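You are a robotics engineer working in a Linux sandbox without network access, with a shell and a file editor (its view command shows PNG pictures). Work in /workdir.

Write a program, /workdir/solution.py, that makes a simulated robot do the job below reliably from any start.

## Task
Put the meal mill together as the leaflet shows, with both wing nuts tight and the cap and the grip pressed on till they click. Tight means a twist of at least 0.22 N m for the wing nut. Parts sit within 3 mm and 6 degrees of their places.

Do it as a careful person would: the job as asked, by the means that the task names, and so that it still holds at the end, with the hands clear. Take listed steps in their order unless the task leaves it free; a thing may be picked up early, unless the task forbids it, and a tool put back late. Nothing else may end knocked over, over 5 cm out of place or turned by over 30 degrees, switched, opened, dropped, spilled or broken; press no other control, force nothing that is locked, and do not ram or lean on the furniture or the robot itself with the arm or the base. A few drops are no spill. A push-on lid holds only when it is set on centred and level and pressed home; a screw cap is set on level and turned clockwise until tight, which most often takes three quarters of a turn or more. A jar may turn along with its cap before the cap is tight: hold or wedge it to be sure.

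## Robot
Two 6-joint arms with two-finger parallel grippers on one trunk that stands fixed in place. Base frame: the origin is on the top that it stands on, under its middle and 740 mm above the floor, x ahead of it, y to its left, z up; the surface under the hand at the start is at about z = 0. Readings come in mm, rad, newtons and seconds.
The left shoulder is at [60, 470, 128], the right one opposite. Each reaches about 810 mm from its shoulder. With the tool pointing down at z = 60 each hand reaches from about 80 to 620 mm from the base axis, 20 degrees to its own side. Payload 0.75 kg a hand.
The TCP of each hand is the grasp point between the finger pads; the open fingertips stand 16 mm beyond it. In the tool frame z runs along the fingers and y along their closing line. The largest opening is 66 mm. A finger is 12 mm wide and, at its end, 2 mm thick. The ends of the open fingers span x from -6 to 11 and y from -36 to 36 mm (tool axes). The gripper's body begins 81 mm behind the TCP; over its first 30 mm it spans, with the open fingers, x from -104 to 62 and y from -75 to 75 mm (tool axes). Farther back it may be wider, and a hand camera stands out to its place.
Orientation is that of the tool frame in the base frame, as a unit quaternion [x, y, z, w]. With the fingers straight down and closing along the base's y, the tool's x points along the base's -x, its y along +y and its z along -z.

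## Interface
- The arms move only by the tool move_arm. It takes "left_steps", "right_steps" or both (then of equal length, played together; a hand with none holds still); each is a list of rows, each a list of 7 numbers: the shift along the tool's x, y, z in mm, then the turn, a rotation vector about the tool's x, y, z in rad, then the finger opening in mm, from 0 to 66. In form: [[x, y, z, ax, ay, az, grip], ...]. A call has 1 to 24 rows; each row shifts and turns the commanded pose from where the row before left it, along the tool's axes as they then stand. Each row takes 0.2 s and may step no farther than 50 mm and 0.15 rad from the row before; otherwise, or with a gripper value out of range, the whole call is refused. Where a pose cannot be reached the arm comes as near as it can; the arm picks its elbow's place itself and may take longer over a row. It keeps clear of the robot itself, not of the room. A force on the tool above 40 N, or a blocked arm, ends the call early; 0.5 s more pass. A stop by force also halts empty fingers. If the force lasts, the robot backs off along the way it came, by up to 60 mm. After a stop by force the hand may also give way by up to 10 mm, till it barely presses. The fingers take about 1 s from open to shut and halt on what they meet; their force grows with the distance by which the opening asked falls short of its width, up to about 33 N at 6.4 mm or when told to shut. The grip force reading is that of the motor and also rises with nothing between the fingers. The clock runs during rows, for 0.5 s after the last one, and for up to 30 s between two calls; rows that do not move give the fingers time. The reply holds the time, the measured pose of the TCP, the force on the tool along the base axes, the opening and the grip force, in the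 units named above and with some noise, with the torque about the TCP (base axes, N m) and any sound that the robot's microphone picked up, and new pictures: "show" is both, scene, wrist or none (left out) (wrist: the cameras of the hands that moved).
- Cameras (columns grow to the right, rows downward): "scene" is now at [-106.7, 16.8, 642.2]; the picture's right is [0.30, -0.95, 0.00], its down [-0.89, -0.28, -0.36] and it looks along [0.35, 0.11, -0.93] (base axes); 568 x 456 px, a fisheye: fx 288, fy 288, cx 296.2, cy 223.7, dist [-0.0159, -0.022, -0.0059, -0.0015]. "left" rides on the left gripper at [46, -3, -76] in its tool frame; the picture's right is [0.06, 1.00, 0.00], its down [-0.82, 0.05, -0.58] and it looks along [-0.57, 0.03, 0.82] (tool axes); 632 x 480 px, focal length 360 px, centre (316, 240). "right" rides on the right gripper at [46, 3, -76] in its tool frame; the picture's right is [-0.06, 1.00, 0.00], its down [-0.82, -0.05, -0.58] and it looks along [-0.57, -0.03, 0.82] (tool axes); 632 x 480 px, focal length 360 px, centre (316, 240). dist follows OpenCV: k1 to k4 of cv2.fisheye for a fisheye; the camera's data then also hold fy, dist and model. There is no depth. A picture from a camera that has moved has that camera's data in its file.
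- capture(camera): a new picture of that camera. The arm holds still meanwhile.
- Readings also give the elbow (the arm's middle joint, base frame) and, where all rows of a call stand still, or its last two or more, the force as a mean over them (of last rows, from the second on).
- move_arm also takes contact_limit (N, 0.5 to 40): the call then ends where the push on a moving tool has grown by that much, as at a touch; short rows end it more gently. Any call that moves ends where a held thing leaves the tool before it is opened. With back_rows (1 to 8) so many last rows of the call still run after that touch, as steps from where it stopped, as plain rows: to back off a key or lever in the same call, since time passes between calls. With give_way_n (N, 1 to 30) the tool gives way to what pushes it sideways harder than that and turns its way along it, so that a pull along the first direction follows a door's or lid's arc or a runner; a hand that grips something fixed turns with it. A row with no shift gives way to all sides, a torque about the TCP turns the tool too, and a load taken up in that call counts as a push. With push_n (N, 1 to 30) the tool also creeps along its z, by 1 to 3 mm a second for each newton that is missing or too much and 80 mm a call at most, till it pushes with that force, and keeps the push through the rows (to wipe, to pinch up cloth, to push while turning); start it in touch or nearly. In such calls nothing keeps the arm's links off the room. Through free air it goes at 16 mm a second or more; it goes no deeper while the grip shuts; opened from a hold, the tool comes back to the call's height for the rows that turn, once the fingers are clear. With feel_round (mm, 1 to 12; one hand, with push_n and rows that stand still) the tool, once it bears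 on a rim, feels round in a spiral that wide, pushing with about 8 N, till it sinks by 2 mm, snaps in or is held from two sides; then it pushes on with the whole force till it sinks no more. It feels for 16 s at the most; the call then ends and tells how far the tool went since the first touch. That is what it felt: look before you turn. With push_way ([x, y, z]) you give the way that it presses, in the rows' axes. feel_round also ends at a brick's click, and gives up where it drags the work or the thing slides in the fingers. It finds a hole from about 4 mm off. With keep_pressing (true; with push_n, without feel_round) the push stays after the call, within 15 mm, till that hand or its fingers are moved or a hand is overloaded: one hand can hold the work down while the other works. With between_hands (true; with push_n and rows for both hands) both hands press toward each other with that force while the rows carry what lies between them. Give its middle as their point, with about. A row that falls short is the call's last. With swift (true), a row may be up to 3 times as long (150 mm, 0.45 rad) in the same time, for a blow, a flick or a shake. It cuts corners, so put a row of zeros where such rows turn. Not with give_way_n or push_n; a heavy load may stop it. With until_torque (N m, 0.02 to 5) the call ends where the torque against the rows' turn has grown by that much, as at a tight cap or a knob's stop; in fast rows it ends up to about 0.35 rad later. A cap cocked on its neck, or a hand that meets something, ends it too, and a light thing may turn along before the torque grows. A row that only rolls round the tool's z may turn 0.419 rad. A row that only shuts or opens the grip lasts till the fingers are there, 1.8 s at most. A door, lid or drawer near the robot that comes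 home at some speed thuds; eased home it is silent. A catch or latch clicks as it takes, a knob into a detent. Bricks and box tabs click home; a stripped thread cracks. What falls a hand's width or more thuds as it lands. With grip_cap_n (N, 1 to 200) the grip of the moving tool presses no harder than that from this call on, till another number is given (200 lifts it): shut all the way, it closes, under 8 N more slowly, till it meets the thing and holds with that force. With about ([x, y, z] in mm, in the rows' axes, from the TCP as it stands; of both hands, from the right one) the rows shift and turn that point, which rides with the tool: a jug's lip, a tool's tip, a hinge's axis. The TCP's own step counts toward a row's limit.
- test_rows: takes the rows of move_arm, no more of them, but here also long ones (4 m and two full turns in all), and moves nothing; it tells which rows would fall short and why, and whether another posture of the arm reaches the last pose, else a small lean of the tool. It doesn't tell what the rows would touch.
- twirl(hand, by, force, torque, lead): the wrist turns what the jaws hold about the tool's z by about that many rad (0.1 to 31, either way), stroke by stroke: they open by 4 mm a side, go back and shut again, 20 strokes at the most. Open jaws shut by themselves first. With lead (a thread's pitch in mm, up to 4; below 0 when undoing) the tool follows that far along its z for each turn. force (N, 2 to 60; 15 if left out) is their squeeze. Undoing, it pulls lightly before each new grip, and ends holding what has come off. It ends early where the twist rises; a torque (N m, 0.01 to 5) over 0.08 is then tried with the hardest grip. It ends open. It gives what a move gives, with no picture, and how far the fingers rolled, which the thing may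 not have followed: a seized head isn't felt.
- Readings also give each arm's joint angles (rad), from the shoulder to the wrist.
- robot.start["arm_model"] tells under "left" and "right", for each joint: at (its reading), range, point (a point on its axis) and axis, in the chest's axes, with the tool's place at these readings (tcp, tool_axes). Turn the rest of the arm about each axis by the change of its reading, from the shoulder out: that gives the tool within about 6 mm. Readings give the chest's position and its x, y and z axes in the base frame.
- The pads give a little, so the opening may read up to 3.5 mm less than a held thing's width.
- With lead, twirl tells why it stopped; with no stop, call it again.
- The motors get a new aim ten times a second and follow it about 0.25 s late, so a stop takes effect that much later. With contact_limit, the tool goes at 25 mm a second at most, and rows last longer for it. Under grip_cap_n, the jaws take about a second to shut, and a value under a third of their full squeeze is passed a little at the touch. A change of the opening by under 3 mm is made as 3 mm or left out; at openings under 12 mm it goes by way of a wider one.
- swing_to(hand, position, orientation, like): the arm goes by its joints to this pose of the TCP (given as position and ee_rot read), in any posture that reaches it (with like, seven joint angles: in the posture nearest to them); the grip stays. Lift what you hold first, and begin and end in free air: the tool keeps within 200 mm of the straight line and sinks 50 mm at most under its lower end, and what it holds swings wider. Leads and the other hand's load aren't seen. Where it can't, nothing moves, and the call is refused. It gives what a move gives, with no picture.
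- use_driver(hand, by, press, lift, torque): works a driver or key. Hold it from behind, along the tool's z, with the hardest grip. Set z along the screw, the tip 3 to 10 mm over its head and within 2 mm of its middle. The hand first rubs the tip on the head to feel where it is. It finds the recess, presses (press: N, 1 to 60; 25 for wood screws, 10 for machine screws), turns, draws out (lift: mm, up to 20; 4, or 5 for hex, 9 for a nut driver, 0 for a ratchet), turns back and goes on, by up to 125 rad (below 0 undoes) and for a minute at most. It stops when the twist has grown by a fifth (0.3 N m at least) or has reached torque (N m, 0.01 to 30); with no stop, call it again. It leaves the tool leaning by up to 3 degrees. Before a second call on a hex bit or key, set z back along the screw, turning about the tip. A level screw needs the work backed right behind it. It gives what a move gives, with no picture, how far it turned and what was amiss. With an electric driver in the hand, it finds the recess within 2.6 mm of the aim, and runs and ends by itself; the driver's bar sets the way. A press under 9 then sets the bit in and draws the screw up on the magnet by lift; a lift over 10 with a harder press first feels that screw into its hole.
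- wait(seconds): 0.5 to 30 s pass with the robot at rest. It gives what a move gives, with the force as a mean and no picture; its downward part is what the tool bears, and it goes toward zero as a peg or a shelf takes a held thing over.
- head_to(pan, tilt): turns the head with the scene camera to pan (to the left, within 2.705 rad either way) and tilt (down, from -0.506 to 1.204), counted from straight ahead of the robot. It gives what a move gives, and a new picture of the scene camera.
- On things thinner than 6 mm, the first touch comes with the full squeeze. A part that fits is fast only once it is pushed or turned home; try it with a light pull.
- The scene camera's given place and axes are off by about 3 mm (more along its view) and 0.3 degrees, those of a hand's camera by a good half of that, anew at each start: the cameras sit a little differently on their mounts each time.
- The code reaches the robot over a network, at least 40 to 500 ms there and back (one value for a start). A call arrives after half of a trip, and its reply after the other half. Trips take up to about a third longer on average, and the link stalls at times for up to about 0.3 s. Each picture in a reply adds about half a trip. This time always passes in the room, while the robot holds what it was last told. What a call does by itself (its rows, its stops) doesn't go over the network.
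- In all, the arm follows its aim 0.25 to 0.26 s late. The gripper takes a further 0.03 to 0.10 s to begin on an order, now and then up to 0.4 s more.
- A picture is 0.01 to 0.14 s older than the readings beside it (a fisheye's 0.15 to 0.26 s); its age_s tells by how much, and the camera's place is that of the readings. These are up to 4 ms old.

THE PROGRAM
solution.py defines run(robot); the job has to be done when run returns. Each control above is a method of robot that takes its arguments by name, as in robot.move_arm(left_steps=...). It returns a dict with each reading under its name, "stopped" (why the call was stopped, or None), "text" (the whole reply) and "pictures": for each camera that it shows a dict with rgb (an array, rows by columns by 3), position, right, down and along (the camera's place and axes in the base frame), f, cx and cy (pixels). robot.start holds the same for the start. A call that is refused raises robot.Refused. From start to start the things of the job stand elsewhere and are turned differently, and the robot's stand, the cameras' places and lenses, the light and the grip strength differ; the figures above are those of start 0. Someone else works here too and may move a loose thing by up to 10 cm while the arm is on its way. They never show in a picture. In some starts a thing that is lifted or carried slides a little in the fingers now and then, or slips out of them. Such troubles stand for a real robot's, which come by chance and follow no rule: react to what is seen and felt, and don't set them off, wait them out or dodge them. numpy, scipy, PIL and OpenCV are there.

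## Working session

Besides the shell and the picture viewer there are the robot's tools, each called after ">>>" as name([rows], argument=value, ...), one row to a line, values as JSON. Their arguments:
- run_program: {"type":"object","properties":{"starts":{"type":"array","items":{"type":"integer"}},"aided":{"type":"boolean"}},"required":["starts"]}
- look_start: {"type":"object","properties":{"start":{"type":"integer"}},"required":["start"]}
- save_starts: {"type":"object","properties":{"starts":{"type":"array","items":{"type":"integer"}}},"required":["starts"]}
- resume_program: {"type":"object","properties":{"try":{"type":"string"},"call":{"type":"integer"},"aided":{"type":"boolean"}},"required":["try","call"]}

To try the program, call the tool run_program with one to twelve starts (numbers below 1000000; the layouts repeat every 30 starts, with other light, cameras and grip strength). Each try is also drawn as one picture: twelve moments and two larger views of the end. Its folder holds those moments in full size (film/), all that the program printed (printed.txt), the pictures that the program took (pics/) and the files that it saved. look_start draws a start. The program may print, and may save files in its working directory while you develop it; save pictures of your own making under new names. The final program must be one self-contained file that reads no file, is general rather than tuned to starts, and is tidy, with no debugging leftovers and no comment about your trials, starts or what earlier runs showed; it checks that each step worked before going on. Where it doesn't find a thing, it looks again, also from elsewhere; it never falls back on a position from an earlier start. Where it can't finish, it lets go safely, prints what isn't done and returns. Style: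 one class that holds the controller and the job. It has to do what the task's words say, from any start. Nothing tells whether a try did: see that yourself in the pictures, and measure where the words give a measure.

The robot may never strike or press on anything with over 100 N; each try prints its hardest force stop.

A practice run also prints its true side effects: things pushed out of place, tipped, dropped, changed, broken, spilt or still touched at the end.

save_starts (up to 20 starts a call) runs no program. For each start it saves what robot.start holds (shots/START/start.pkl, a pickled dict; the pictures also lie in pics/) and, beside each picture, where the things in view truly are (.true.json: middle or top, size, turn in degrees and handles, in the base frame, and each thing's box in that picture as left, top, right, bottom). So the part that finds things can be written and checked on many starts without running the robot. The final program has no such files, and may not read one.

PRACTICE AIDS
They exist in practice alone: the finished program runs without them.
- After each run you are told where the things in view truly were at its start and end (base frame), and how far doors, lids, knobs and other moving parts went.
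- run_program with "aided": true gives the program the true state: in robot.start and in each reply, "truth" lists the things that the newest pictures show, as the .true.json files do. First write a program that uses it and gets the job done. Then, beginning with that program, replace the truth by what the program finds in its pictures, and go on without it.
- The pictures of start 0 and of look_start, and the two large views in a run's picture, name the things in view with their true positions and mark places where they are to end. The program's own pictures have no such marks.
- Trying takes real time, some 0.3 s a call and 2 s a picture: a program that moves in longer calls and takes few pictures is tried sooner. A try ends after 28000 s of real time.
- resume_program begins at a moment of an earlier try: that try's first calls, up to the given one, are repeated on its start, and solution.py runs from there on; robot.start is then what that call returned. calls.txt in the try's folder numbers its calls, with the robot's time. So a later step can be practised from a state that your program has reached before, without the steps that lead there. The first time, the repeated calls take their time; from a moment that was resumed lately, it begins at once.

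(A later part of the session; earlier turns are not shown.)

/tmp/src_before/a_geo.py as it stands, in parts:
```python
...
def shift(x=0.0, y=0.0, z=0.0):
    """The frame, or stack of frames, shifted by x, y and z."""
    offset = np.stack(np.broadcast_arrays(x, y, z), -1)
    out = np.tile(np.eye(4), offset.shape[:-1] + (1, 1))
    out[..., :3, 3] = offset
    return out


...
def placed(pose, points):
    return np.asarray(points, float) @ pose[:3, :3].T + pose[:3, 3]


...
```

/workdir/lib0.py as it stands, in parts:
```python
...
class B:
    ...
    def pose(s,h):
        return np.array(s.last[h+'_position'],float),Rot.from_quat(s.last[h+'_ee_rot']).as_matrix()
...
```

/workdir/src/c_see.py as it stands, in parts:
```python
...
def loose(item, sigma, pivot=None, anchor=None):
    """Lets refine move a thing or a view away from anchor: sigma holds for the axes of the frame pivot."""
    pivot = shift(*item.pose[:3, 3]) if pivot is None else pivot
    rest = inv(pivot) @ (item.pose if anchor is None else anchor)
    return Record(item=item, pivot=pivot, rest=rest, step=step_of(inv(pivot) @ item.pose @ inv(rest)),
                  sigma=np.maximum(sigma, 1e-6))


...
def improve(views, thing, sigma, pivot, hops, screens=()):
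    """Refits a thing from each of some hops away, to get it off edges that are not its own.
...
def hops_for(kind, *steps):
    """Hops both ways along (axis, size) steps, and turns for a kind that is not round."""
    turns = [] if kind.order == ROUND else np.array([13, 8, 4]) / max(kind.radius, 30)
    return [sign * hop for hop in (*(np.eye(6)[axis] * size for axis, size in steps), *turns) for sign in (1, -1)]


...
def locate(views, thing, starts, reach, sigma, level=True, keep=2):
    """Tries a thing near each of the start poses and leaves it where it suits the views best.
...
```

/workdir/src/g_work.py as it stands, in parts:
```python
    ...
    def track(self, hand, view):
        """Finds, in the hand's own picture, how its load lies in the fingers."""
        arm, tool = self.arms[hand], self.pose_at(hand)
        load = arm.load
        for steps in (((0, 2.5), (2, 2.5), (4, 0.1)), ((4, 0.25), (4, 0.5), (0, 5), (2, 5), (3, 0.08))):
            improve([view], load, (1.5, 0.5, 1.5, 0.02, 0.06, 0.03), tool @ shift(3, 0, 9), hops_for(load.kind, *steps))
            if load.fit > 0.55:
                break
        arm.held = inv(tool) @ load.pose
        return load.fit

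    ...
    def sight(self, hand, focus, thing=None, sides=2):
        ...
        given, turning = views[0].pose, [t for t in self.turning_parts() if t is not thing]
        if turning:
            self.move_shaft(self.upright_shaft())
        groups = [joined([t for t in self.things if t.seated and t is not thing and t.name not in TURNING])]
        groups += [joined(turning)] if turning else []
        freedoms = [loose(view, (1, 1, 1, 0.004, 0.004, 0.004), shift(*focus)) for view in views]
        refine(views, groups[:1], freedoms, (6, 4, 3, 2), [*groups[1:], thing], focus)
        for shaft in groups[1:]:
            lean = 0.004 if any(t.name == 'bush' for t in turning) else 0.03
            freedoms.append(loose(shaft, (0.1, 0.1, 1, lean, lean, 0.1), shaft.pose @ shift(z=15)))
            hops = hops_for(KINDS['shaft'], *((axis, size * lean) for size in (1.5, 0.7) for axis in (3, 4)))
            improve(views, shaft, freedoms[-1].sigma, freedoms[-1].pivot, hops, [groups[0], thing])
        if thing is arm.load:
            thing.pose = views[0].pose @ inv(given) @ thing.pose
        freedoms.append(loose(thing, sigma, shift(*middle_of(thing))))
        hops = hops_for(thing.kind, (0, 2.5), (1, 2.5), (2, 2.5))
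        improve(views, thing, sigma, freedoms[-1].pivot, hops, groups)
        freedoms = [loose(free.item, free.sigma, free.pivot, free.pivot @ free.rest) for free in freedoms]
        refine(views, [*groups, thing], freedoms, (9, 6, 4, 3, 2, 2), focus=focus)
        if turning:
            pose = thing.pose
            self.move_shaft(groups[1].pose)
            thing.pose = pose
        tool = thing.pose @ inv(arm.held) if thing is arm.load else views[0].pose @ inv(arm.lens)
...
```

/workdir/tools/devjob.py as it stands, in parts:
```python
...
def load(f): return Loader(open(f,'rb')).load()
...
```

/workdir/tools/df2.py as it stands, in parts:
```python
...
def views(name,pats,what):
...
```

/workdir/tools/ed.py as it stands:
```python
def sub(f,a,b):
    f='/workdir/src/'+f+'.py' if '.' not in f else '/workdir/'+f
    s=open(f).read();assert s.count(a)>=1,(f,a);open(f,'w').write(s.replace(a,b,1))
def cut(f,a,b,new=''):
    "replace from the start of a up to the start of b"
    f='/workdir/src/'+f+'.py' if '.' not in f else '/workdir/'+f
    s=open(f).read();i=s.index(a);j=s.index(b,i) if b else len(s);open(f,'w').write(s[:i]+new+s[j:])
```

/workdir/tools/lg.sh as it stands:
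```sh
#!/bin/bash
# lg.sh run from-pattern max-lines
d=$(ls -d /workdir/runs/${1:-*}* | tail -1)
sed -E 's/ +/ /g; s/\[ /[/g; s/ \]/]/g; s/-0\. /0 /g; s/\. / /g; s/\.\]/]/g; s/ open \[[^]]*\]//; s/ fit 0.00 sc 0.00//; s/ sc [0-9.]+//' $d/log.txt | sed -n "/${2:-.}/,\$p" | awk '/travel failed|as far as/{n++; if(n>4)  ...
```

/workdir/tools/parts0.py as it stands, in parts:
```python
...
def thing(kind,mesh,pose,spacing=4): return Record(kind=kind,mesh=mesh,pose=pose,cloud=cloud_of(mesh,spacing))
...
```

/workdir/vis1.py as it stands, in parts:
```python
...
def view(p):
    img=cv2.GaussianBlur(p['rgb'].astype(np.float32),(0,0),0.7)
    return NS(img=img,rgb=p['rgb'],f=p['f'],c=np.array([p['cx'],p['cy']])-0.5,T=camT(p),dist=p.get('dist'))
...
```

View /workdir/view/a.png

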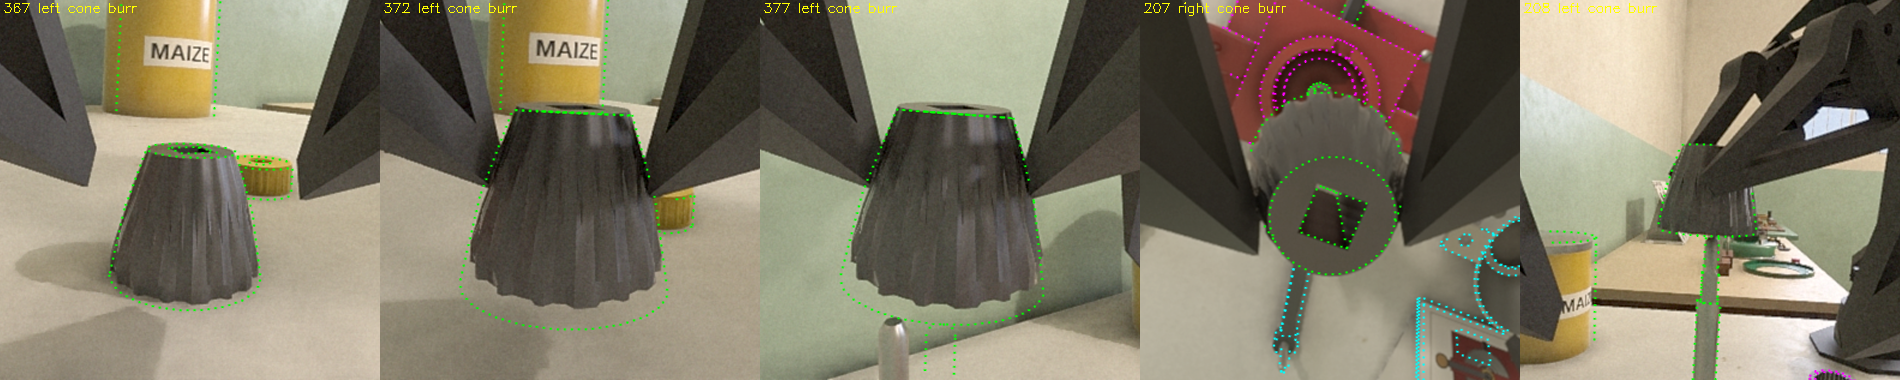

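```bash
cd /workdir; python - <<'E'
import sys;sys.path[:0]=['tools']
from ed import *
cut('g_work',"        load = arm.load\n        for steps in","        arm.held = inv(tool) @ load.pose","""        load, sigma, pinch = arm.load, (1.5, 0.5, 1.5, 0.02, 0.06, 0.03), tool @ shift(3, 0, 9)
        slid = Record(**vars(load))
        improve([view], load, sigma, pinch, hops_for(load.kind, (0, 2.5), (2, 2.5), (4, 0.1)))
        if load.fit < 0.6:
            starts = [pinch @ shift(z=z) @ ry(tilt) @ inv(pinch) @ slid.pose
                      for z in (-5, 0, 5) for tilt in np.linspace(-0.6, 0.6, 13)]
            locate([view], slid, starts, 8, (3, 3, 3, 0.05, 0.05, 0.05), level=False, keep=5)
            improve([view], slid, sigma, pinch, hops_for(load.kind, (4, 0.06)))
            if slid.fit > load.fit + 0.06:
                load.pose, load.fit = slid.pose, slid.fit
""")
cut('g_work',"            lean = 0.004 if any","        if thing is arm.load:\n            thing.pose = views","""            lean = 0.004 if any(t.name == 'bush' for t in turning) else 0.03
            headings = [np.arctan2(*view.pose[1::-1, 2]) for view in views[1:] or views]
            leans = (lean, lean if abs(np.sin(headings[0] - headings[-1])) > 0.4 else 0.0007)
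            foot = shift(*placed(shaft.pose, (0, 0, 15))) @ rz(headings[0])
            freedoms.append(loose(shaft, (0.1, 0.1, 0.5, *leans, 0.1), foot))
            hops = hops_for(KINDS['shaft'], *((3 + i, size * leans[i]) for size in (1.5, 0.7) for i in (0, 1)))
            improve(views, shaft, freedoms[-1].sigma, foot, hops, [groups[0], thing])
""")
E
python tools/sight_test.py 028_start0 2 'cone burr' 187,188 194,195 201,202 294,295 | sed -E 's/ +/ /g';python tools/sight_test.py 028_start1 2 'cone burr' 207,208 214,215 221,222 306,307 377,378 384,385 390,391| sed -E 's/ +/ /g'
```

```text
187,188 1.3s fit 0.71 lean [-0.2 0.4] [-0. 0.] yaw 2 1 rel err [-0.2 -0.2 -1.2] true tilt 1 0 yaw 1 1 z 52.1 trim [0.1 0.1 0.3]
194,195 1.4s fit 0.69 lean [-3.9 0.1] [-0.1 0. ] yaw 1 0 rel err [ 0. -0.2 -0.4] true tilt 4 0 yaw 1 1 z 52.1 trim [-0.2 0.2 0.4]
201,202 1.3s fit 0.71 lean [-1.7 -1.8] [-0.1 0. ] yaw 1 1 rel err [-0.7 -0.3 -0.8] true tilt 3 0 yaw 1 1 z 51.9 trim [0.1 0.2 0.4]
294,295 2.1s fit 0.70 lean [-1.6 -3.9] [0.1 0. ] yaw 90 0 rel err [-0.2 -0.7 -0.5] true tilt 4 0 yaw 89 1 z 52.1 trim [-0. -0.1 -0.1]
207,208 1.3s fit 0.70 lean [-0.1 0.4] [0. 0.] yaw 3 1 rel err [-0.5 -0.4 0.2] true tilt 1 0 yaw 3 1 z 51.9 trim [-0.2 0.5 0.1]
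214,215 1.3s fit 0.71 lean [-0.8 -1.9] [ 0. -0.] yaw 2 2 rel err [ 0.3 -0.2 -0.5] true tilt 2 0 yaw 2 1 z 52.1 trim [-0.4 0.2 0.1]
221,222 1.2s fit 0.71 lean [-1.1 -2.1] [0.1 0. ] yaw 2 2 rel err [-0.4 -0.6 -0.4] true tilt 3 0 yaw 2 1 z 52.0 trim [-0.2 0.3 -0. ]
306,307 1.2s fit 0.70 lean [ 0.2 -3.4] [0.1 0. ] yaw 1 1 rel err [-0.1 0.5 -0.6] true tilt 4 0 yaw 0 1 z 52.1 trim [-0. 0.5 0.3]
377,378 2.3s fit 0.59 lean [-0.7 -4.3] [ 0.1 -0. ] yaw 2 2 rel err [ 1.1 -0.3 0.2] true tilt 5 0 yaw 2 1 z 51.9 trim [ 0.5 -0.1 0.6]
384,385 2.4s fit 0.57 lean [-0.8 -1.5] [0. 0.] yaw 2 1 rel err [ 0.6 0.2 -0.5] true tilt 5 0 yaw 2 1 z 52.1 trim [0.7 0. 0.3]
390,391 2.5s fit 0.47 lean [-3. 0.2] [0. 0.] yaw 3 3 rel err [-1.6 0.6 -0.8] true tilt 7 0 yaw 3 1 z 52.2 trim [-1.7 0.4 2.4]
```

```bash
cd /workdir; df -h /workdir | tail -1; (nohup sh -c 'for i in $(seq 200); do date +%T; free -m | sed -n 2p; uptime; sleep 60; done' > /tmp/mem.log 2>&1 &)
```

```text
/dev/vda        252G  3.3G   78G   5% /
```

>>> run_program(starts=[0,1,2,4,7,13], aided=true)

```text
start 0: the program ran to its end; ended at 3500 s after 1494 calls; force stops 0; side effects: none; picture: runs/029_start0/film.png
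truly, at the start (base frame, mm): meal pan middle [182.0, -166.0, 17.0], turned -11.0 degrees; mill shaft middle [110.0, 101.0, 104.0], turned -65.0 degrees; cone burr middle [290.0, -228.0, 17.0], turned 63.0 degrees; ring burr middle [52.0, -144.0, 14.0], turned -121.0 degrees; feed worm middle [246.0, -434.0, 16.0], turned 166.0 degrees; hopper middle [395.0, 190.0, 33.0], turned -90.0 degrees; spacer middle [325.0, 68.0, 10.0], turned 69.0 degrees; spacer middle [267.0, 361.0, 22.0], turned 140.0 degrees; bridge middle [547.0, -212.0, 17.0], turned -71.0 degrees; bush middle [209.0, 371.0, 23.0], turned -16.0 degrees; setting ring middle [350.0, -308.0, 7.0], turned -178.0 degrees; crank middle [522.0, -38.0, 23.0], turned 129.0 degrees; wing nut middle [158.0, 282.0, 8.0], turned -94.0 degrees; wing nut middle [356.0, 435.0, 8.0], turned 10.0 degrees; crank grip middle [335.0, 342.0, 15.0], turned -82.0 degrees; shaft cap middle [152.0, -295.0, 10.0], turned 66.0 degrees
truly, at the end (base frame, mm): meal pan middle [318.0, -29.0, 25.0], turned -90.0 degrees; mill shaft middle [340.0, -30.0, 150.0], turned -84.0 degrees; ring burr middle [340.0, -30.0, 94.0], turned 90.0 degrees; feed worm middle [341.0, -30.0, 130.0], turned -83.0 degrees; hopper middle [340.0, -30.0, 132.0], turned -90.0 degrees; spacer middle [340.0, 45.0, 175.0], turned 155.0 degrees; spacer middle [267.0, 361.0, 22.0], turned 140.0 degrees; bridge middle [547.0, -212.0, 17.0], turned -71.0 degrees; bush middle [209.0, 371.0, 23.0], turned -16.0 degrees; setting ring middle [350.0, -308.0, 7.0], turned -178.0 degrees; crank middle [522.0, -38.0, 23.0], turned 129.0 degrees; wing nut middle [158.0, 282.0, 8.0], turned -94.0 degrees; wing nut middle [356.0, 435.0, 8.0], turned 10.0 degrees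; crank grip middle [335.0, 342.0, 15.0], turned -82.0 degrees; shaft cap middle [183.0, -345.0, 10.0], turned 21.0 degrees; peg board middle [246.0, 325.0, 10.0], turned -94.0 degrees
the pan has slipped out of the right hand

start 1: the program ran to its end; ended at 2206 s after 924 calls; force stops 8, the hardest at 43 N; side effects: quern worm is still touched; picture: runs/029_start1/film.png
truly, at the start (base frame, mm): meal pan middle [342.0, -71.0, 17.0], turned -130.0 degrees; mill shaft middle [283.0, 270.0, 104.0], turned -93.0 degrees; cone burr middle [222.0, -114.0, 17.0], turned -14.0 degrees; ring burr middle [179.0, -284.0, 14.0], turned 22.0 degrees; feed worm middle [82.0, -4.0, 16.0], turned 54.0 degrees; hopper middle [395.0, 290.0, 33.0], turned -90.0 degrees; spacer middle [170.0, 330.0, 10.0], turned -174.0 degrees; bridge middle [486.0, -116.0, 17.0], turned -107.0 degrees; bush middle [229.0, 495.0, 11.0], turned 125.0 degrees; setting ring middle [267.0, -203.0, 7.0], turned 20.0 degrees; crank middle [517.0, 127.0, 23.0], turned 13.0 degrees; wing nut middle [425.0, 453.0, 8.0], turned 120.0 degrees; wing nut middle [203.0, 157.0, 8.0], turned 18.0 degrees; crank grip middle [245.0, 544.0, 15.0], turned 21.0 degrees; shaft cap middle [183.0, 83.0, 10.0], turned 90.0 degrees; peg board middle [255.0, 400.0, 10.0], turned -90.0 degrees
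truly, at the end (base frame, mm): meal pan middle [322.0, 68.0, 25.0], turned -90.0 degrees; mill shaft middle [337.0, 68.0, 150.0], turned 76.0 degrees; cone burr middle [339.0, 69.0, 97.0], turned -17.0 degrees; ring burr middle [340.0, 70.0, 94.0], turned -91.0 degrees; feed worm middle [333.0, 66.0, 237.0], turned 109.0 degrees; hopper middle [341.0, 69.0, 132.0], turned 90.0 degrees; spacer middle [339.0, -4.0, 175.0], turned 10.0 degrees; bridge middle [339.0, 69.0, 190.0], turned -90.0 degrees; bush middle [337.0, 68.0, 153.0], turned 146.0 degrees; setting ring middle [267.0, -203.0, 7.0], turned 20.0 degrees; crank middle [517.0, 127.0, 23.0], turned 13.0 degrees; wing nut middle [425.0, 453.0, 8.0], turned 120.0 degrees; wing nut middle [203.0, 157.0, 8.0], turned 18.0 degrees; crank grip middle [245.0, 544.0, 15.0], turned 21.0 degrees; shaft cap middle [101.0, 212.0, 10.0], turned -117.0 degrees; shaft block middle [281.0, 241.0, 13.0], turned -92.0 degrees
the worm has slipped out of the left hand

start 2: the program ran to its end; ended at 1483 s after 675 calls; force stops 1, the hardest at 48 N; side effects: none; picture: runs/029_start2/film.png
truly, at the start (base frame, mm): meal pan middle [374.0, -295.0, 17.0], turned 5.0 degrees; mill shaft middle [153.0, 100.0, 104.0], turned -91.0 degrees; cone burr middle [289.0, -160.0, 17.0], turned 64.0 degrees; ring burr middle [281.0, -493.0, 14.0], turned -116.0 degrees; feed worm middle [178.0, -109.0, 16.0], turned -47.0 degrees; hopper middle [381.0, 141.0, 33.0], turned 96.0 degrees; spacer middle [156.0, 371.0, 10.0], turned 125.0 degrees; spacer middle [148.0, -46.0, 10.0], turned 133.0 degrees; bridge middle [460.0, -250.0, 17.0], turned -90.0 degrees; bush middle [483.0, 75.0, 11.0], turned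 11.0 degrees; setting ring middle [526.0, -74.0, 7.0], turned 142.0 degrees; crank middle [520.0, -275.0, 23.0], turned 87.0 degrees; wing nut middle [243.0, -10.0, 8.0], turned 158.0 degrees; wing nut middle [446.0, 353.0, 8.0], turned 113.0 degrees; crank grip middle [375.0, 278.0, 15.0], turned 19.0 degrees; shaft cap middle [279.0, -353.0, 10.0], turned 19.0 degrees
truly, at the end (base frame, mm): meal pan middle [322.0, -30.0, 25.0], turned -89.0 degrees; mill shaft middle [344.0, -26.0, 150.0], turned -75.0 degrees; cone burr middle [341.0, -28.0, 97.0], turned -75.0 degrees; ring burr middle [340.0, -31.0, 103.0], turned -117.0 degrees; feed worm middle [485.0, -152.0, 12.0], turned -109.0 degrees; hopper middle [381.0, 141.0, 33.0], turned 96.0 degrees; spacer middle [156.0, 371.0, 10.0], turned 125.0 degrees; spacer middle [460.0, -453.0, 10.0], turned 59.0 degrees; bridge middle [460.0, -250.0, 17.0], turned -90.0 degrees; bush middle [483.0, 75.0, 11.0], turned 11.0 degrees; setting ring middle [526.0, -74.0, 7.0], turned 142.0 degrees; crank middle [520.0, -275.0, 23.0], turned 87.0 degrees; wing nut middle [181.0, -291.0, 8.0], turned -121.0 degrees; wing nut middle [446.0, 353.0, 8.0], turned 113.0 degrees; crank grip middle [375.0, 278.0, 15.0], turned 19.0 degrees; shaft cap middle [279.0, -353.0, 10.0], turned 19.0 degrees
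the cone burr has slipped out of the right hand
the cone burr has slipped out of the right hand
the cone burr has slipped out of the right hand
the cone burr has slipped out of the right hand
the ring burr has slipped out of the right hand
the ring burr is not on its seat

start 4: the program ran to its end; ended at 1443 s after 592 calls; force stops 0; side effects: none; picture: runs/029_start4/film.png
truly, at the start (base frame, mm): meal pan middle [478.0, -108.0, 17.0], turned -116.0 degrees; mill shaft middle [267.0, 189.0, 104.0], turned -90.0 degrees; cone burr middle [122.0, -75.0, 17.0], turned -115.0 degrees; ring burr middle [225.0, -378.0, 14.0], turned -57.0 degrees; feed worm middle [225.0, -6.0, 16.0], turned -83.0 degrees; hopper middle [401.0, 211.0, 33.0], turned -84.0 degrees; spacer middle [186.0, 219.0, 10.0], turned -103.0 degrees; spacer middle [280.0, 232.0, 8.0], turned -173.0 degrees; bridge middle [369.0, -258.0, 17.0], turned -128.0 degrees; bush middle [541.0, -22.0, 11.0], turned 10.0 degrees; setting ring middle [163.0, -191.0, 7.0], turned 84.0 degrees; crank middle [206.0, -282.0, 23.0], turned -172.0 degrees; wing nut middle [180.0, 151.0, 8.0], turned -99.0 degrees; wing nut middle [192.0, 378.0, 8.0], turned 23.0 degrees; crank grip middle [418.0, 379.0, 15.0], turned -28.0 degrees; shaft cap middle [465.0, -334.0, 10.0], turned 113.0 degrees
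truly, at the end (base frame, mm): meal pan middle [317.0, -29.0, 25.0], turned -90.0 degrees; mill shaft middle [340.0, -30.0, 150.0], turned -178.0 degrees; ring burr middle [340.0, -29.0, 94.0], turned -90.0 degrees; feed worm middle [340.0, -30.0, 130.0], turned -85.0 degrees; hopper middle [340.0, -30.0, 132.0], turned -26.0 degrees; spacer middle [280.0, 232.0, 8.0], turned -173.0 degrees; bridge middle [369.0, -258.0, 17.0], turned -128.0 degrees; setting ring middle [163.0, -191.0, 7.0], turned 84.0 degrees; crank middle [206.0, -282.0, 23.0], turned -172.0 degrees; wing nut middle [180.0, 151.0, 8.0], turned -99.0 degrees; wing nut middle [192.0, 378.0, 8.0], turned 23.0 degrees; crank grip middle [418.0, 379.0, 15.0], turned -28.0 degrees; shaft cap middle [465.0, -334.0, 10.0], turned 113.0 degrees; peg board middle [239.0, 299.0, 10.0], turned -89.0 degrees; bridge rest middle [369.0, -258.0, 6.0], turned -128.0 degrees; shaft block middle [267.0, 159.0, 13.0], turned -89.0 degrees

start 7: the program ran to its end; ended at 4119 s after 1749 calls; force stops 3, the hardest at 40 N; side effects: none; picture: runs/029_start7/film.png
truly, at the start (base frame, mm): meal pan middle [351.0, -448.0, 17.0], turned 119.0 degrees; mill shaft middle [247.0, 181.0, 104.0], turned -85.0 degrees; cone burr middle [572.0, -131.0, 17.0], turned -121.0 degrees; ring burr middle [44.0, -226.0, 14.0], turned 92.0 degrees; feed worm middle [322.0, -223.0, 16.0], turned 33.0 degrees; hopper middle [394.0, 208.0, 33.0], turned -87.0 degrees; spacer middle [215.0, 14.0, 10.0], turned 123.0 degrees; spacer middle [228.0, -26.0, 10.0], turned -47.0 degrees; bridge middle [448.0, -247.0, 17.0], turned -72.0 degrees; bush middle [454.0, -86.0, 11.0], turned 7.0 degrees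; setting ring middle [158.0, -224.0, 7.0], turned 70.0 degrees; crank middle [485.0, 3.0, 23.0], turned 90.0 degrees; wing nut middle [236.0, 400.0, 8.0], turned 12.0 degrees; wing nut middle [177.0, 59.0, 8.0], turned -88.0 degrees; crank grip middle [96.0, 168.0, 15.0], turned 36.0 degrees; shaft cap middle [283.0, -169.0, 10.0], turned -99.0 degrees
truly, at the end (base frame, mm): meal pan middle [321.0, -29.0, 25.0], turned -90.0 degrees; ring burr middle [340.0, -30.0, 94.0], turned 90.0 degrees; feed worm middle [341.0, -30.0, 130.0], turned -79.0 degrees; hopper middle [340.0, -30.0, 132.0], turned -90.0 degrees; bridge middle [341.0, -29.0, 190.0], turned -90.0 degrees; bush middle [341.0, -30.0, 196.0], turned 157.0 degrees; setting ring middle [341.0, -31.0, 214.0], turned 67.0 degrees; crank middle [353.0, -86.0, 239.0], turned -78.0 degrees; wing nut middle [340.0, 44.0, 206.0], turned -158.0 degrees; wing nut middle [340.0, -104.0, 205.0], turned -16.0 degrees; crank grip middle [58.0, 45.0, 14.0], turned -114.0 degrees; shaft cap middle [342.0, -31.0, 247.0], turned 16.0 degrees; peg board middle [255.0, 300.0, 10.0], turned -90.0 degrees; bridge rest middle [447.0, -247.0, 6.0], turned -72.0 degrees; maize tin middle [610.0, -500.0, 88.0], turned -102.0 degrees; shaft block middle [250.0, 153.0, 13.0], turned -85.0 degrees

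start 13: the program ran to its end; ended at 1788 s after 1219 calls; force stops 0; side effects: none; picture: runs/029_start13/film.png
truly, at the start (base frame, mm): meal pan middle [221.0, -137.0, 17.0], turned 151.0 degrees; mill shaft middle [255.0, 280.0, 104.0], turned -68.0 degrees; cone burr middle [444.0, 59.0, 17.0], turned 110.0 degrees; ring burr middle [89.0, -261.0, 14.0], turned -173.0 degrees; feed worm middle [187.0, -368.0, 16.0], turned -160.0 degrees; hopper middle [419.0, 265.0, 33.0], turned -100.0 degrees; spacer middle [162.0, 387.0, 10.0], turned 41.0 degrees; spacer middle [166.0, 255.0, 10.0], turned 75.0 degrees; bridge middle [522.0, -163.0, 17.0], turned -53.0 degrees; bush middle [532.0, 52.0, 11.0], turned -67.0 degrees; setting ring middle [450.0, -321.0, 7.0], turned 50.0 degrees; crank middle [329.0, -138.0, 23.0], turned -88.0 degrees; wing nut middle [455.0, 488.0, 8.0], turned 13.0 degrees; wing nut middle [273.0, 83.0, 16.0], turned -63.0 degrees; crank grip middle [386.0, 480.0, 15.0], turned -90.0 degrees; shaft cap middle [303.0, -290.0, 10.0], turned 49.0 degrees
truly, at the end (base frame, mm): meal pan middle [321.0, 70.0, 25.0], turned -90.0 degrees; mill shaft middle [340.0, 70.0, 150.0], turned 3.0 degrees; ring burr middle [340.0, 70.0, 94.0], turned -89.0 degrees; feed worm middle [341.0, 70.0, 130.0], turned 92.0 degrees; hopper middle [341.0, 70.0, 132.0], turned 90.0 degrees; bridge middle [341.0, 70.0, 190.0], turned 90.0 degrees; bush middle [341.0, 70.0, 196.0], turned -95.0 degrees; setting ring middle [450.0, -321.0, 7.0], turned 50.0 degrees; crank middle [331.0, -136.0, 23.0], turned -90.0 degrees; wing nut middle [284.0, 172.0, 8.0], turned -140.0 degrees; wing nut middle [299.0, -111.0, 11.0],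 turned -149.0 degrees; crank grip middle [386.0, 480.0, 15.0], turned -90.0 degrees; shaft cap middle [303.0, -290.0, 10.0], turned 49.0 degrees; peg board middle [255.0, 400.0, 10.0], turned -90.0 degrees; shaft block middle [266.0, 254.0, 13.0], turned -68.0 degrees; leaflet middle [612.0, 444.0, 133.0], turned -89.0 degrees
the wing nut has slipped out of the left hand
```

```bash
cd /workdir; awk 'NR%15<=3&&NR%15>0' /tmp/mem.log | paste - - - | awk '{print $1,$4,$(NF-2)}' | head -24 | tr '\n' ';'; echo; for s in 0 1 2 4 7 13; do echo "== $s"; grep -E "CHECKPOINT end|FAILED|CRASH|FOUND" runs/029_start$s/log.txt | cut -c1-150; done; tools/lg.sh 029_start7 'STAGE 10' 400 | grep -v -E "settled|pre-grasp| grasp|views|hold moved" | head -120
```

```text
04:22:46 360 0.53,;04:27:46 3504 3.01,;04:32:46 3516 0.90,;04:37:46 3530 0.91,;04:42:46 3501 0.80,;04:47:46 2486 0.27,;04:52:46 1972 0.27,;04:57:46 1960 0.12,;05:02:46 1979 0.16,;05:07:46 1453 0.24,;05:12:46 1443 0.22,;05:17:46 917 0.04,;05:22:46 893 0.15,;05:27:47 896 0.11,;05:32:47 354 0.04,;05:37:47 292 0.00,;
== 0
FOUND bad ['spacer off 298 tilt 0/0 sc 0.51', 'bridge off 13 tilt 0/0 sc 0.70', 'bush off 13 tilt 0/0 sc 0.51'] missing []
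FAILED 7 spacer
CHECKPOINT end call 1494 real 3145 (robot 2767) clock 3500
== 1
FOUND bad ['bush off 7 tilt 0/0 sc 0.54', 'crank off 11 tilt 0/0 sc 0.42'] missing []
CRASH Traceback (most recent call last):
CHECKPOINT end call 924 real 2560 (robot 2248) clock 2206
== 2
FOUND bad ['cone burr off 2 tilt 180/0 sc 0.36'] missing []
FAILED 4 ring burr
CHECKPOINT end call 675 real 1271 (robot 1085) clock 1484
== 4
FOUND bad ['spacer off 10 tilt 90/90 sc 0.30', 'cap off 2 tilt 90/0 sc 0.62'] missing []
FAILED 7 spacer
CHECKPOINT end call 592 real 1238 (robot 1035) clock 1443
== 7
FOUND bad [] missing []
FAILED 10 wing nut
FAILED 14 cap
FAILED 15 grip
CHECKPOINT end call 1749 real 3884 (robot 3529) clock 4119
== 13
FOUND bad ['crank off 405 tilt 0/0 sc 0.43', 'wing nut off 9 tilt 90/90 sc 0.70', 'grip off 7 tilt 87/87 sc 0.69'] missing []
FAILED 10 wing nut
CHECKPOINT end call 1219 real 1635 (robot 1370) clock 1788
STAGE 10 wing nut
 657 inspect wing nut d=[-2.1 0.8 -0] r=[0 0 2.9] fit 0.76 [657]
 plan wing nut left pitch 50 final True moves 1 drop 0 to [0 0 0] 0.2s
 665 in hand d=[-0.2 2.3 -2] r=[0 -0.1 0.5] fit 0.76 [665]
 676 sighted d=[2.8 5.2 1.1] r=[16.8 -4.5 0.9] fit 0.37 [670, 673, 676]
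 686 sighted d=[-1.1 -3.6 -1.5] r=[-16.3 4.8 -2.3] fit 0.61 [680, 683, 686]
 698 sighted d=[0 0.4 -1.2] r=[-1.2 1.2 0.4] fit 0.37 [692, 695, 698]
 702 gate 5/0 short 2.3 d=[-0.2 -0.9 -3.2] r=[-0.2 0.2 0.1] fit 0.60 
 703 seat d=[-1 -1.1 0.2] r=[-0.2 0.3 -0.2] fit 0.60 
 709 let go d=[-0.6 -0.4 -1.1] r=[0 0 -0.9] fit 0.75 [706, 709]
 TRUE mill shaft [340 -30 150] y177 t0 ; wing nut [340 44 213] y-17 t0
 716 over lean 4 miss 0.6 d=[-0.1 -0.6 0.2] r=[0 0.1 0.2] [713]
 721 stroke twist 0.16 d=[0 0 -0] r=[0 0 -0] fit 0.83 
 TRUE wing nut [340 44 212] y-162 t0
 730 stroke twist 0.14 d=[0 0 -0] r=[0 0 -0] fit 0.83 [724]
 TRUE wing nut [340 44 212] y22 t0
 739 stroke twist 0.07 d=[0 0 -0] r=[0 0 -0] fit 0.83 [733]
 TRUE wing nut [340 44 212] y-29 t0
 748 stroke twist 0.11 d=[0 0 -0] r=[0 0 -0] fit 0.83 [742]
 TRUE wing nut [340 44 212] y-35 t0
 757 stroke twist 0.13 d=[0 0 -0] r=[0 0 -0] fit 0.83 [751]
 TRUE wing nut [340 44 211] y-157 t0
 766 stroke twist 0.11 d=[0 0 -0] r=[0 0 -0] fit 0.83 [760]
 TRUE wing nut [340 44 211] y22 t0
 775 stroke twist 0.13 d=[0 0 -0] r=[0 0 -0] fit 0.83 [769]
 TRUE wing nut [340 44 210] y-156 t0
 784 stroke twist 0.10 d=[0 0 -0] r=[0 0 -0] fit 0.83 [778]
 TRUE wing nut [340 44 209] y38 t0
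 793 stroke twist 0.11 d=[0 0 -0] r=[0 0 -0] fit 0.83 [787]
 TRUE wing nut [340 44 209] y-20 t0
 802 stroke twist 0.10 d=[0 0 -0] r=[0 0 -0] fit 0.83 [796]
 TRUE wing nut [340 44 209] y-23 t0
 811 stroke twist 0.09 d=[0 0 -0] r=[0 0 -0] fit 0.83 [805]
 TRUE wing nut [340 44 209] y-14 t0
 820 stroke twist 0.11 d=[0 0 -0] r=[0 0 -0] fit 0.83 [814]
 TRUE wing nut [340 44 209] y-22 t0
 829 stroke twist 0.10 d=[0 0 -0] r=[0 0 -0] fit 0.83 [823]
 TRUE wing nut [340 44 209] y-18 t0
 838 stroke twist 0.08 d=[0 0 -0] r=[0 0 -0] fit 0.83 [832]
 TRUE wing nut [340 44 209] y-21 t0
 847 stroke twist 0.06 d=[0 0 -0] r=[0 0 -0] fit 0.83 [841]
 TRUE wing nut [340 44 209] y-19 t0
 [856 move_arm] stopped in row 8 (left hand): the held thing left the tool; the commanded pose is now the measured one 
 856 stop twist -0.03 at 2.37 d=[0 0 -0] r=[0 0 -0] fit 0.83 [850]
 857 twist 0.07 at 2.368/2.367 d=[0 0 -0] r=[0 0 -0] fit 0.83 
 858 twist 0.09 at 2.393/2.398 d=[0 0 -0] r=[0 0 -0] fit 0.83 
 859 twist 0.08 at 2.418/2.419 d=[0 0 -0] r=[0 0 -0] fit 0.83 
 860 twist 0.09 at 2.443/2.445 d=[0 0 -0] r=[0 0 -0] fit 0.83 
 861 twist 0.06 at 2.468/2.471 d=[0 0 -0] r=[0 0 -0] fit 0.83 
 862 twist 0.08 at 2.493/2.492 d=[0 0 -0] r=[0 0 -0] fit 0.83 
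 863 twist 0.10 at 2.518/2.518 d=[0 0 -0] r=[0 0 -0] fit 0.83 
 864 twist 0.13 at 2.543/2.547 d=[0 0 -0] r=[0 0 -0] fit 0.83 
 865 twist 0.11 at 2.568/2.567 d=[0 0 -0] r=[0 0 -0] fit 0.83 
 866 twist 0.07 at 2.593/2.589 d=[0 0 -0] r=[0 0 -0] fit 0.83 
 867 twist 0.07 at 2.618/2.618 d=[0 0 -0] r=[0 0 -0] fit 0.83 
 868 twist 0.09 at 2.643/2.637 d=[0 0 -0] r=[0 0 -0] fit 0.83 
 869 twist 0.09 at 2.668/2.666 d=[0 0 -0] r=[0 0 -0] fit 0.83 
 870 twist 0.11 at 2.693/2.693 d=[0 0 -0] r=[0 0 -0] fit 0.83 
 871 twist 0.08 at 2.718/2.712 d=[0 0 -0] r=[0 0 -0] fit 0.83 
 872 twist 0.08 at 2.743/2.739 d=[0 0 -0] r=[0 0 -0] fit 0.83 
 873 twist 0.08 at 2.768/2.770 d=[0 0 -0] r=[0 0 -0] fit 0.83 
 874 twist 0.08 at 2.793/2.787 d=[0 0 -0] r=[0 0 -0] fit 0.83 
 874 stroke twist 0.08 d=[0 0 -0] r=[0 0 -0] fit 0.83 
 TRUE wing nut [340 44 209] y-137 t0
 880 confirm d=[-1 0.6 0] r=[0.6 0.4 60.2] fit 0.79 [877, 880]
 TRUE wing nut [340 44 209] y-137 t0
 885 over lean 4 miss 0.7 d=[0.3 -0.6 0.2] r=[0.4 -0.2 0.3] [882]
 890 stroke twist 0.12 d=[0 0 0] r=[0 0 0] fit 0.86 
 TRUE wing nut [340 44 208] y30 t0
 899 stroke twist 0.15 d=[0 0 0] r=[0 0 0] fit 0.86 [893]
 TRUE wing nut [340 44 208] y-133 t0
 908 stroke twist 0.09 d=[0 0 0] r=[0 0 0] fit 0.86 [902]
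 TRUE wing nut [340 44 207] y155 t0
 917 stroke twist 0.11 d=[0 0 0] r=[0 0 0] fit 0.86 [911]
 TRUE wing nut [340 44 207] y159 t0
 926 stroke twist 0.14 d=[0 0 0] r=[0 0 0] fit 0.86 [920]
 TRUE wing nut [340 44 207] y45 t0
 935 stroke twist 0.17 d=[0 0 0] r=[0 0 0] fit 0.86 [929]
 TRUE wing nut [340 44 207] y26 t0
 944 stroke twist 0.10 d=[0 0 0] r=[0 0 0] fit 0.86 [938]
 TRUE wing nut [340 44 207] y-18 t0
 953 stroke twist 0.11 d=[0 0 0] r=[0 0 0] fit 0.86 [947]
 TRUE wing nut [340 44 207] y-24 t0
 962 stroke twist 0.09 d=[0 0 0] r=[0 0 0] fit 0.86 [956]
 TRUE wing nut [340 44 207] y-18 t0
 971 stroke twist 0.06 d=[0 0 0] r=[0 0 0] fit 0.86 [965]
 TRUE wing nut [340 44 207] y-24 t0
 980 stroke twist 0.05 d=[0 0 0] r=[0 0 0] fit 0.86 [974]
 TRUE wing nut [340 44 207] y-23 t0
 989 stroke twist 0.07 d=[0 0 0] r=[0 0 0] fit 0.86 [983]
 TRUE wing nut [340 44 207] y-20 t0
 998 stroke twist 0.11 d=[0 0 0] r=[0 0 0] fit 0.86 [992]
 TRUE wing nut [340 44 207] y-18 t0
 1007 stroke twist 0.06 d=[0 0 0] r=[0 0 0] fit 0.86 [1001]
 TRUE wing nut [340 44 207] y-21 t0
 1016 stroke twist 0.13 d=[0 0 0] r=[0 0 0] fit 0.86 [1010]
 TRUE wing nut [340 44 206] y-130 t0
 1025 stroke twist 0.10 d=[0 0 0] r=[0 0 0] fit 0.86 [1019]
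 TRUE wing nut [340 44 206] y-158 t0
 1031 confirm d=[-0.9 0.9 0.1] r=[0.3 -0.2 158.7] fit 0.76 [1028, 1031]
 TRUE wing nut [340 44 206] y-158 t0
FAILED 10 wing nut
CHECKPOINT 11 call 1031 real 2179 (robot 1928) clock 2656
STAGE 11 wing nut
 1034 inspect wing nut d=[-0.9 1 -0] r=[0 0 -0.2] fit 0.69 [1034]
 plan wing nut right pitch 84 final True moves 1 drop 0 to [0 0 0] 0.2s
 1045 in hand d=[0.2 0 -1.5] r=[0.1 -0.4 -0.1] fit 0.71 [1045]
 1055 sighted d=[-1.1 -1.9 3] r=[0 -0.9 0] fit 0.61 [1050, 1053, 1055]
 1060 gate 5/0 short 0.5 d=[0.2 0.6 -5] r=[0 0.1 -0] fit 0.76 
 1061 seat d=[0.3 0.6 0.5] r=[0.3 -0.3 0.1] fit 0.76 
 1066 let go d=[-0.6 -0.6 -1.6] r=[0.3 -0.7 -1.1] fit 0.85 [1064, 1066]
 TRUE mill shaft [340 -30 150] y177 t0 ; wing nut [340 44 206] y-158 t0 ; wing nut [340 -104 213] y104 t0
 1075 over lean 0 miss 0.7 d=[-0.5 0.5 -0.3] r=[0 -0.2 0] [1071]
 1080 stroke twist 0.13 d=[0 0 0] r=[0 0 -0] fit 0.68 
 TRUE wing nut [340 44 206] y-158 t0 ; wing nut [340 -104 212] y-62 t0
 1089 stroke twist 0.14 d=[0 0 0] r=[0 0 -0] fit 0.68 [1083]
 TRUE wing nut [340 44 206] y-158 t0 ; wing nut [340 -104 212] y121 t0
 1098 stroke twist 0.13 d=[0 0 0] r=[0 0 -0] fit 0.68 [1092]
 TRUE wing nut [340 44 206] y-158 t0 ; wing nut [340 -104 211] y-58 t0
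 1107 stroke twist 0.12 d=[0 0 0] r=[0 0 -0] fit 0.68 [1101]
```

```bash
cd /workdir && ls && wc -l src/*.py && cat tools/lg.sh && cat cfg.json && ls -d 0* | tail -20
```

```text
__pycache__
build
cfg.json
ex
lib0.py
lib1.py
mill_d.pkl
mills.pkl
pics
ramp_out.pkl
runs
shots
solution.py
src
start0
tools
view
vis1.py
   246 src/a_geo.py
    60 src/b_models.py
   123 src/b_parts.py
   379 src/c_see.py
   294 src/d_job.py
   374 src/e_look.py
   196 src/f_plan.py
   503 src/g_work.py
  2175 total
#!/bin/bash
# lg.sh run from-pattern max-lines
d=$(ls -d /workdir/runs/${1:-*}* | tail -1)
sed -E 's/ +/ /g; s/\[ /[/g; s/ \]/]/g; s/-0\. /0 /g; s/\. / /g; s/\.\]/]/g; s/ open \[[^]]*\]//; s/ fit 0.00 sc 0.00//; s/ sc [0-9.]+//' $d/log.txt | sed -n "/${2:-.}/,\$p" | awk '/travel failed|as far as/{n++; if(n>4) next} {print}' | cut -c1-${W:-150} | head -n ${3:-70}; tail -n 6 $d/printed.txt | cut -c1-200
{"go_on":1}ls: cannot access '0*': No such file or directory
```

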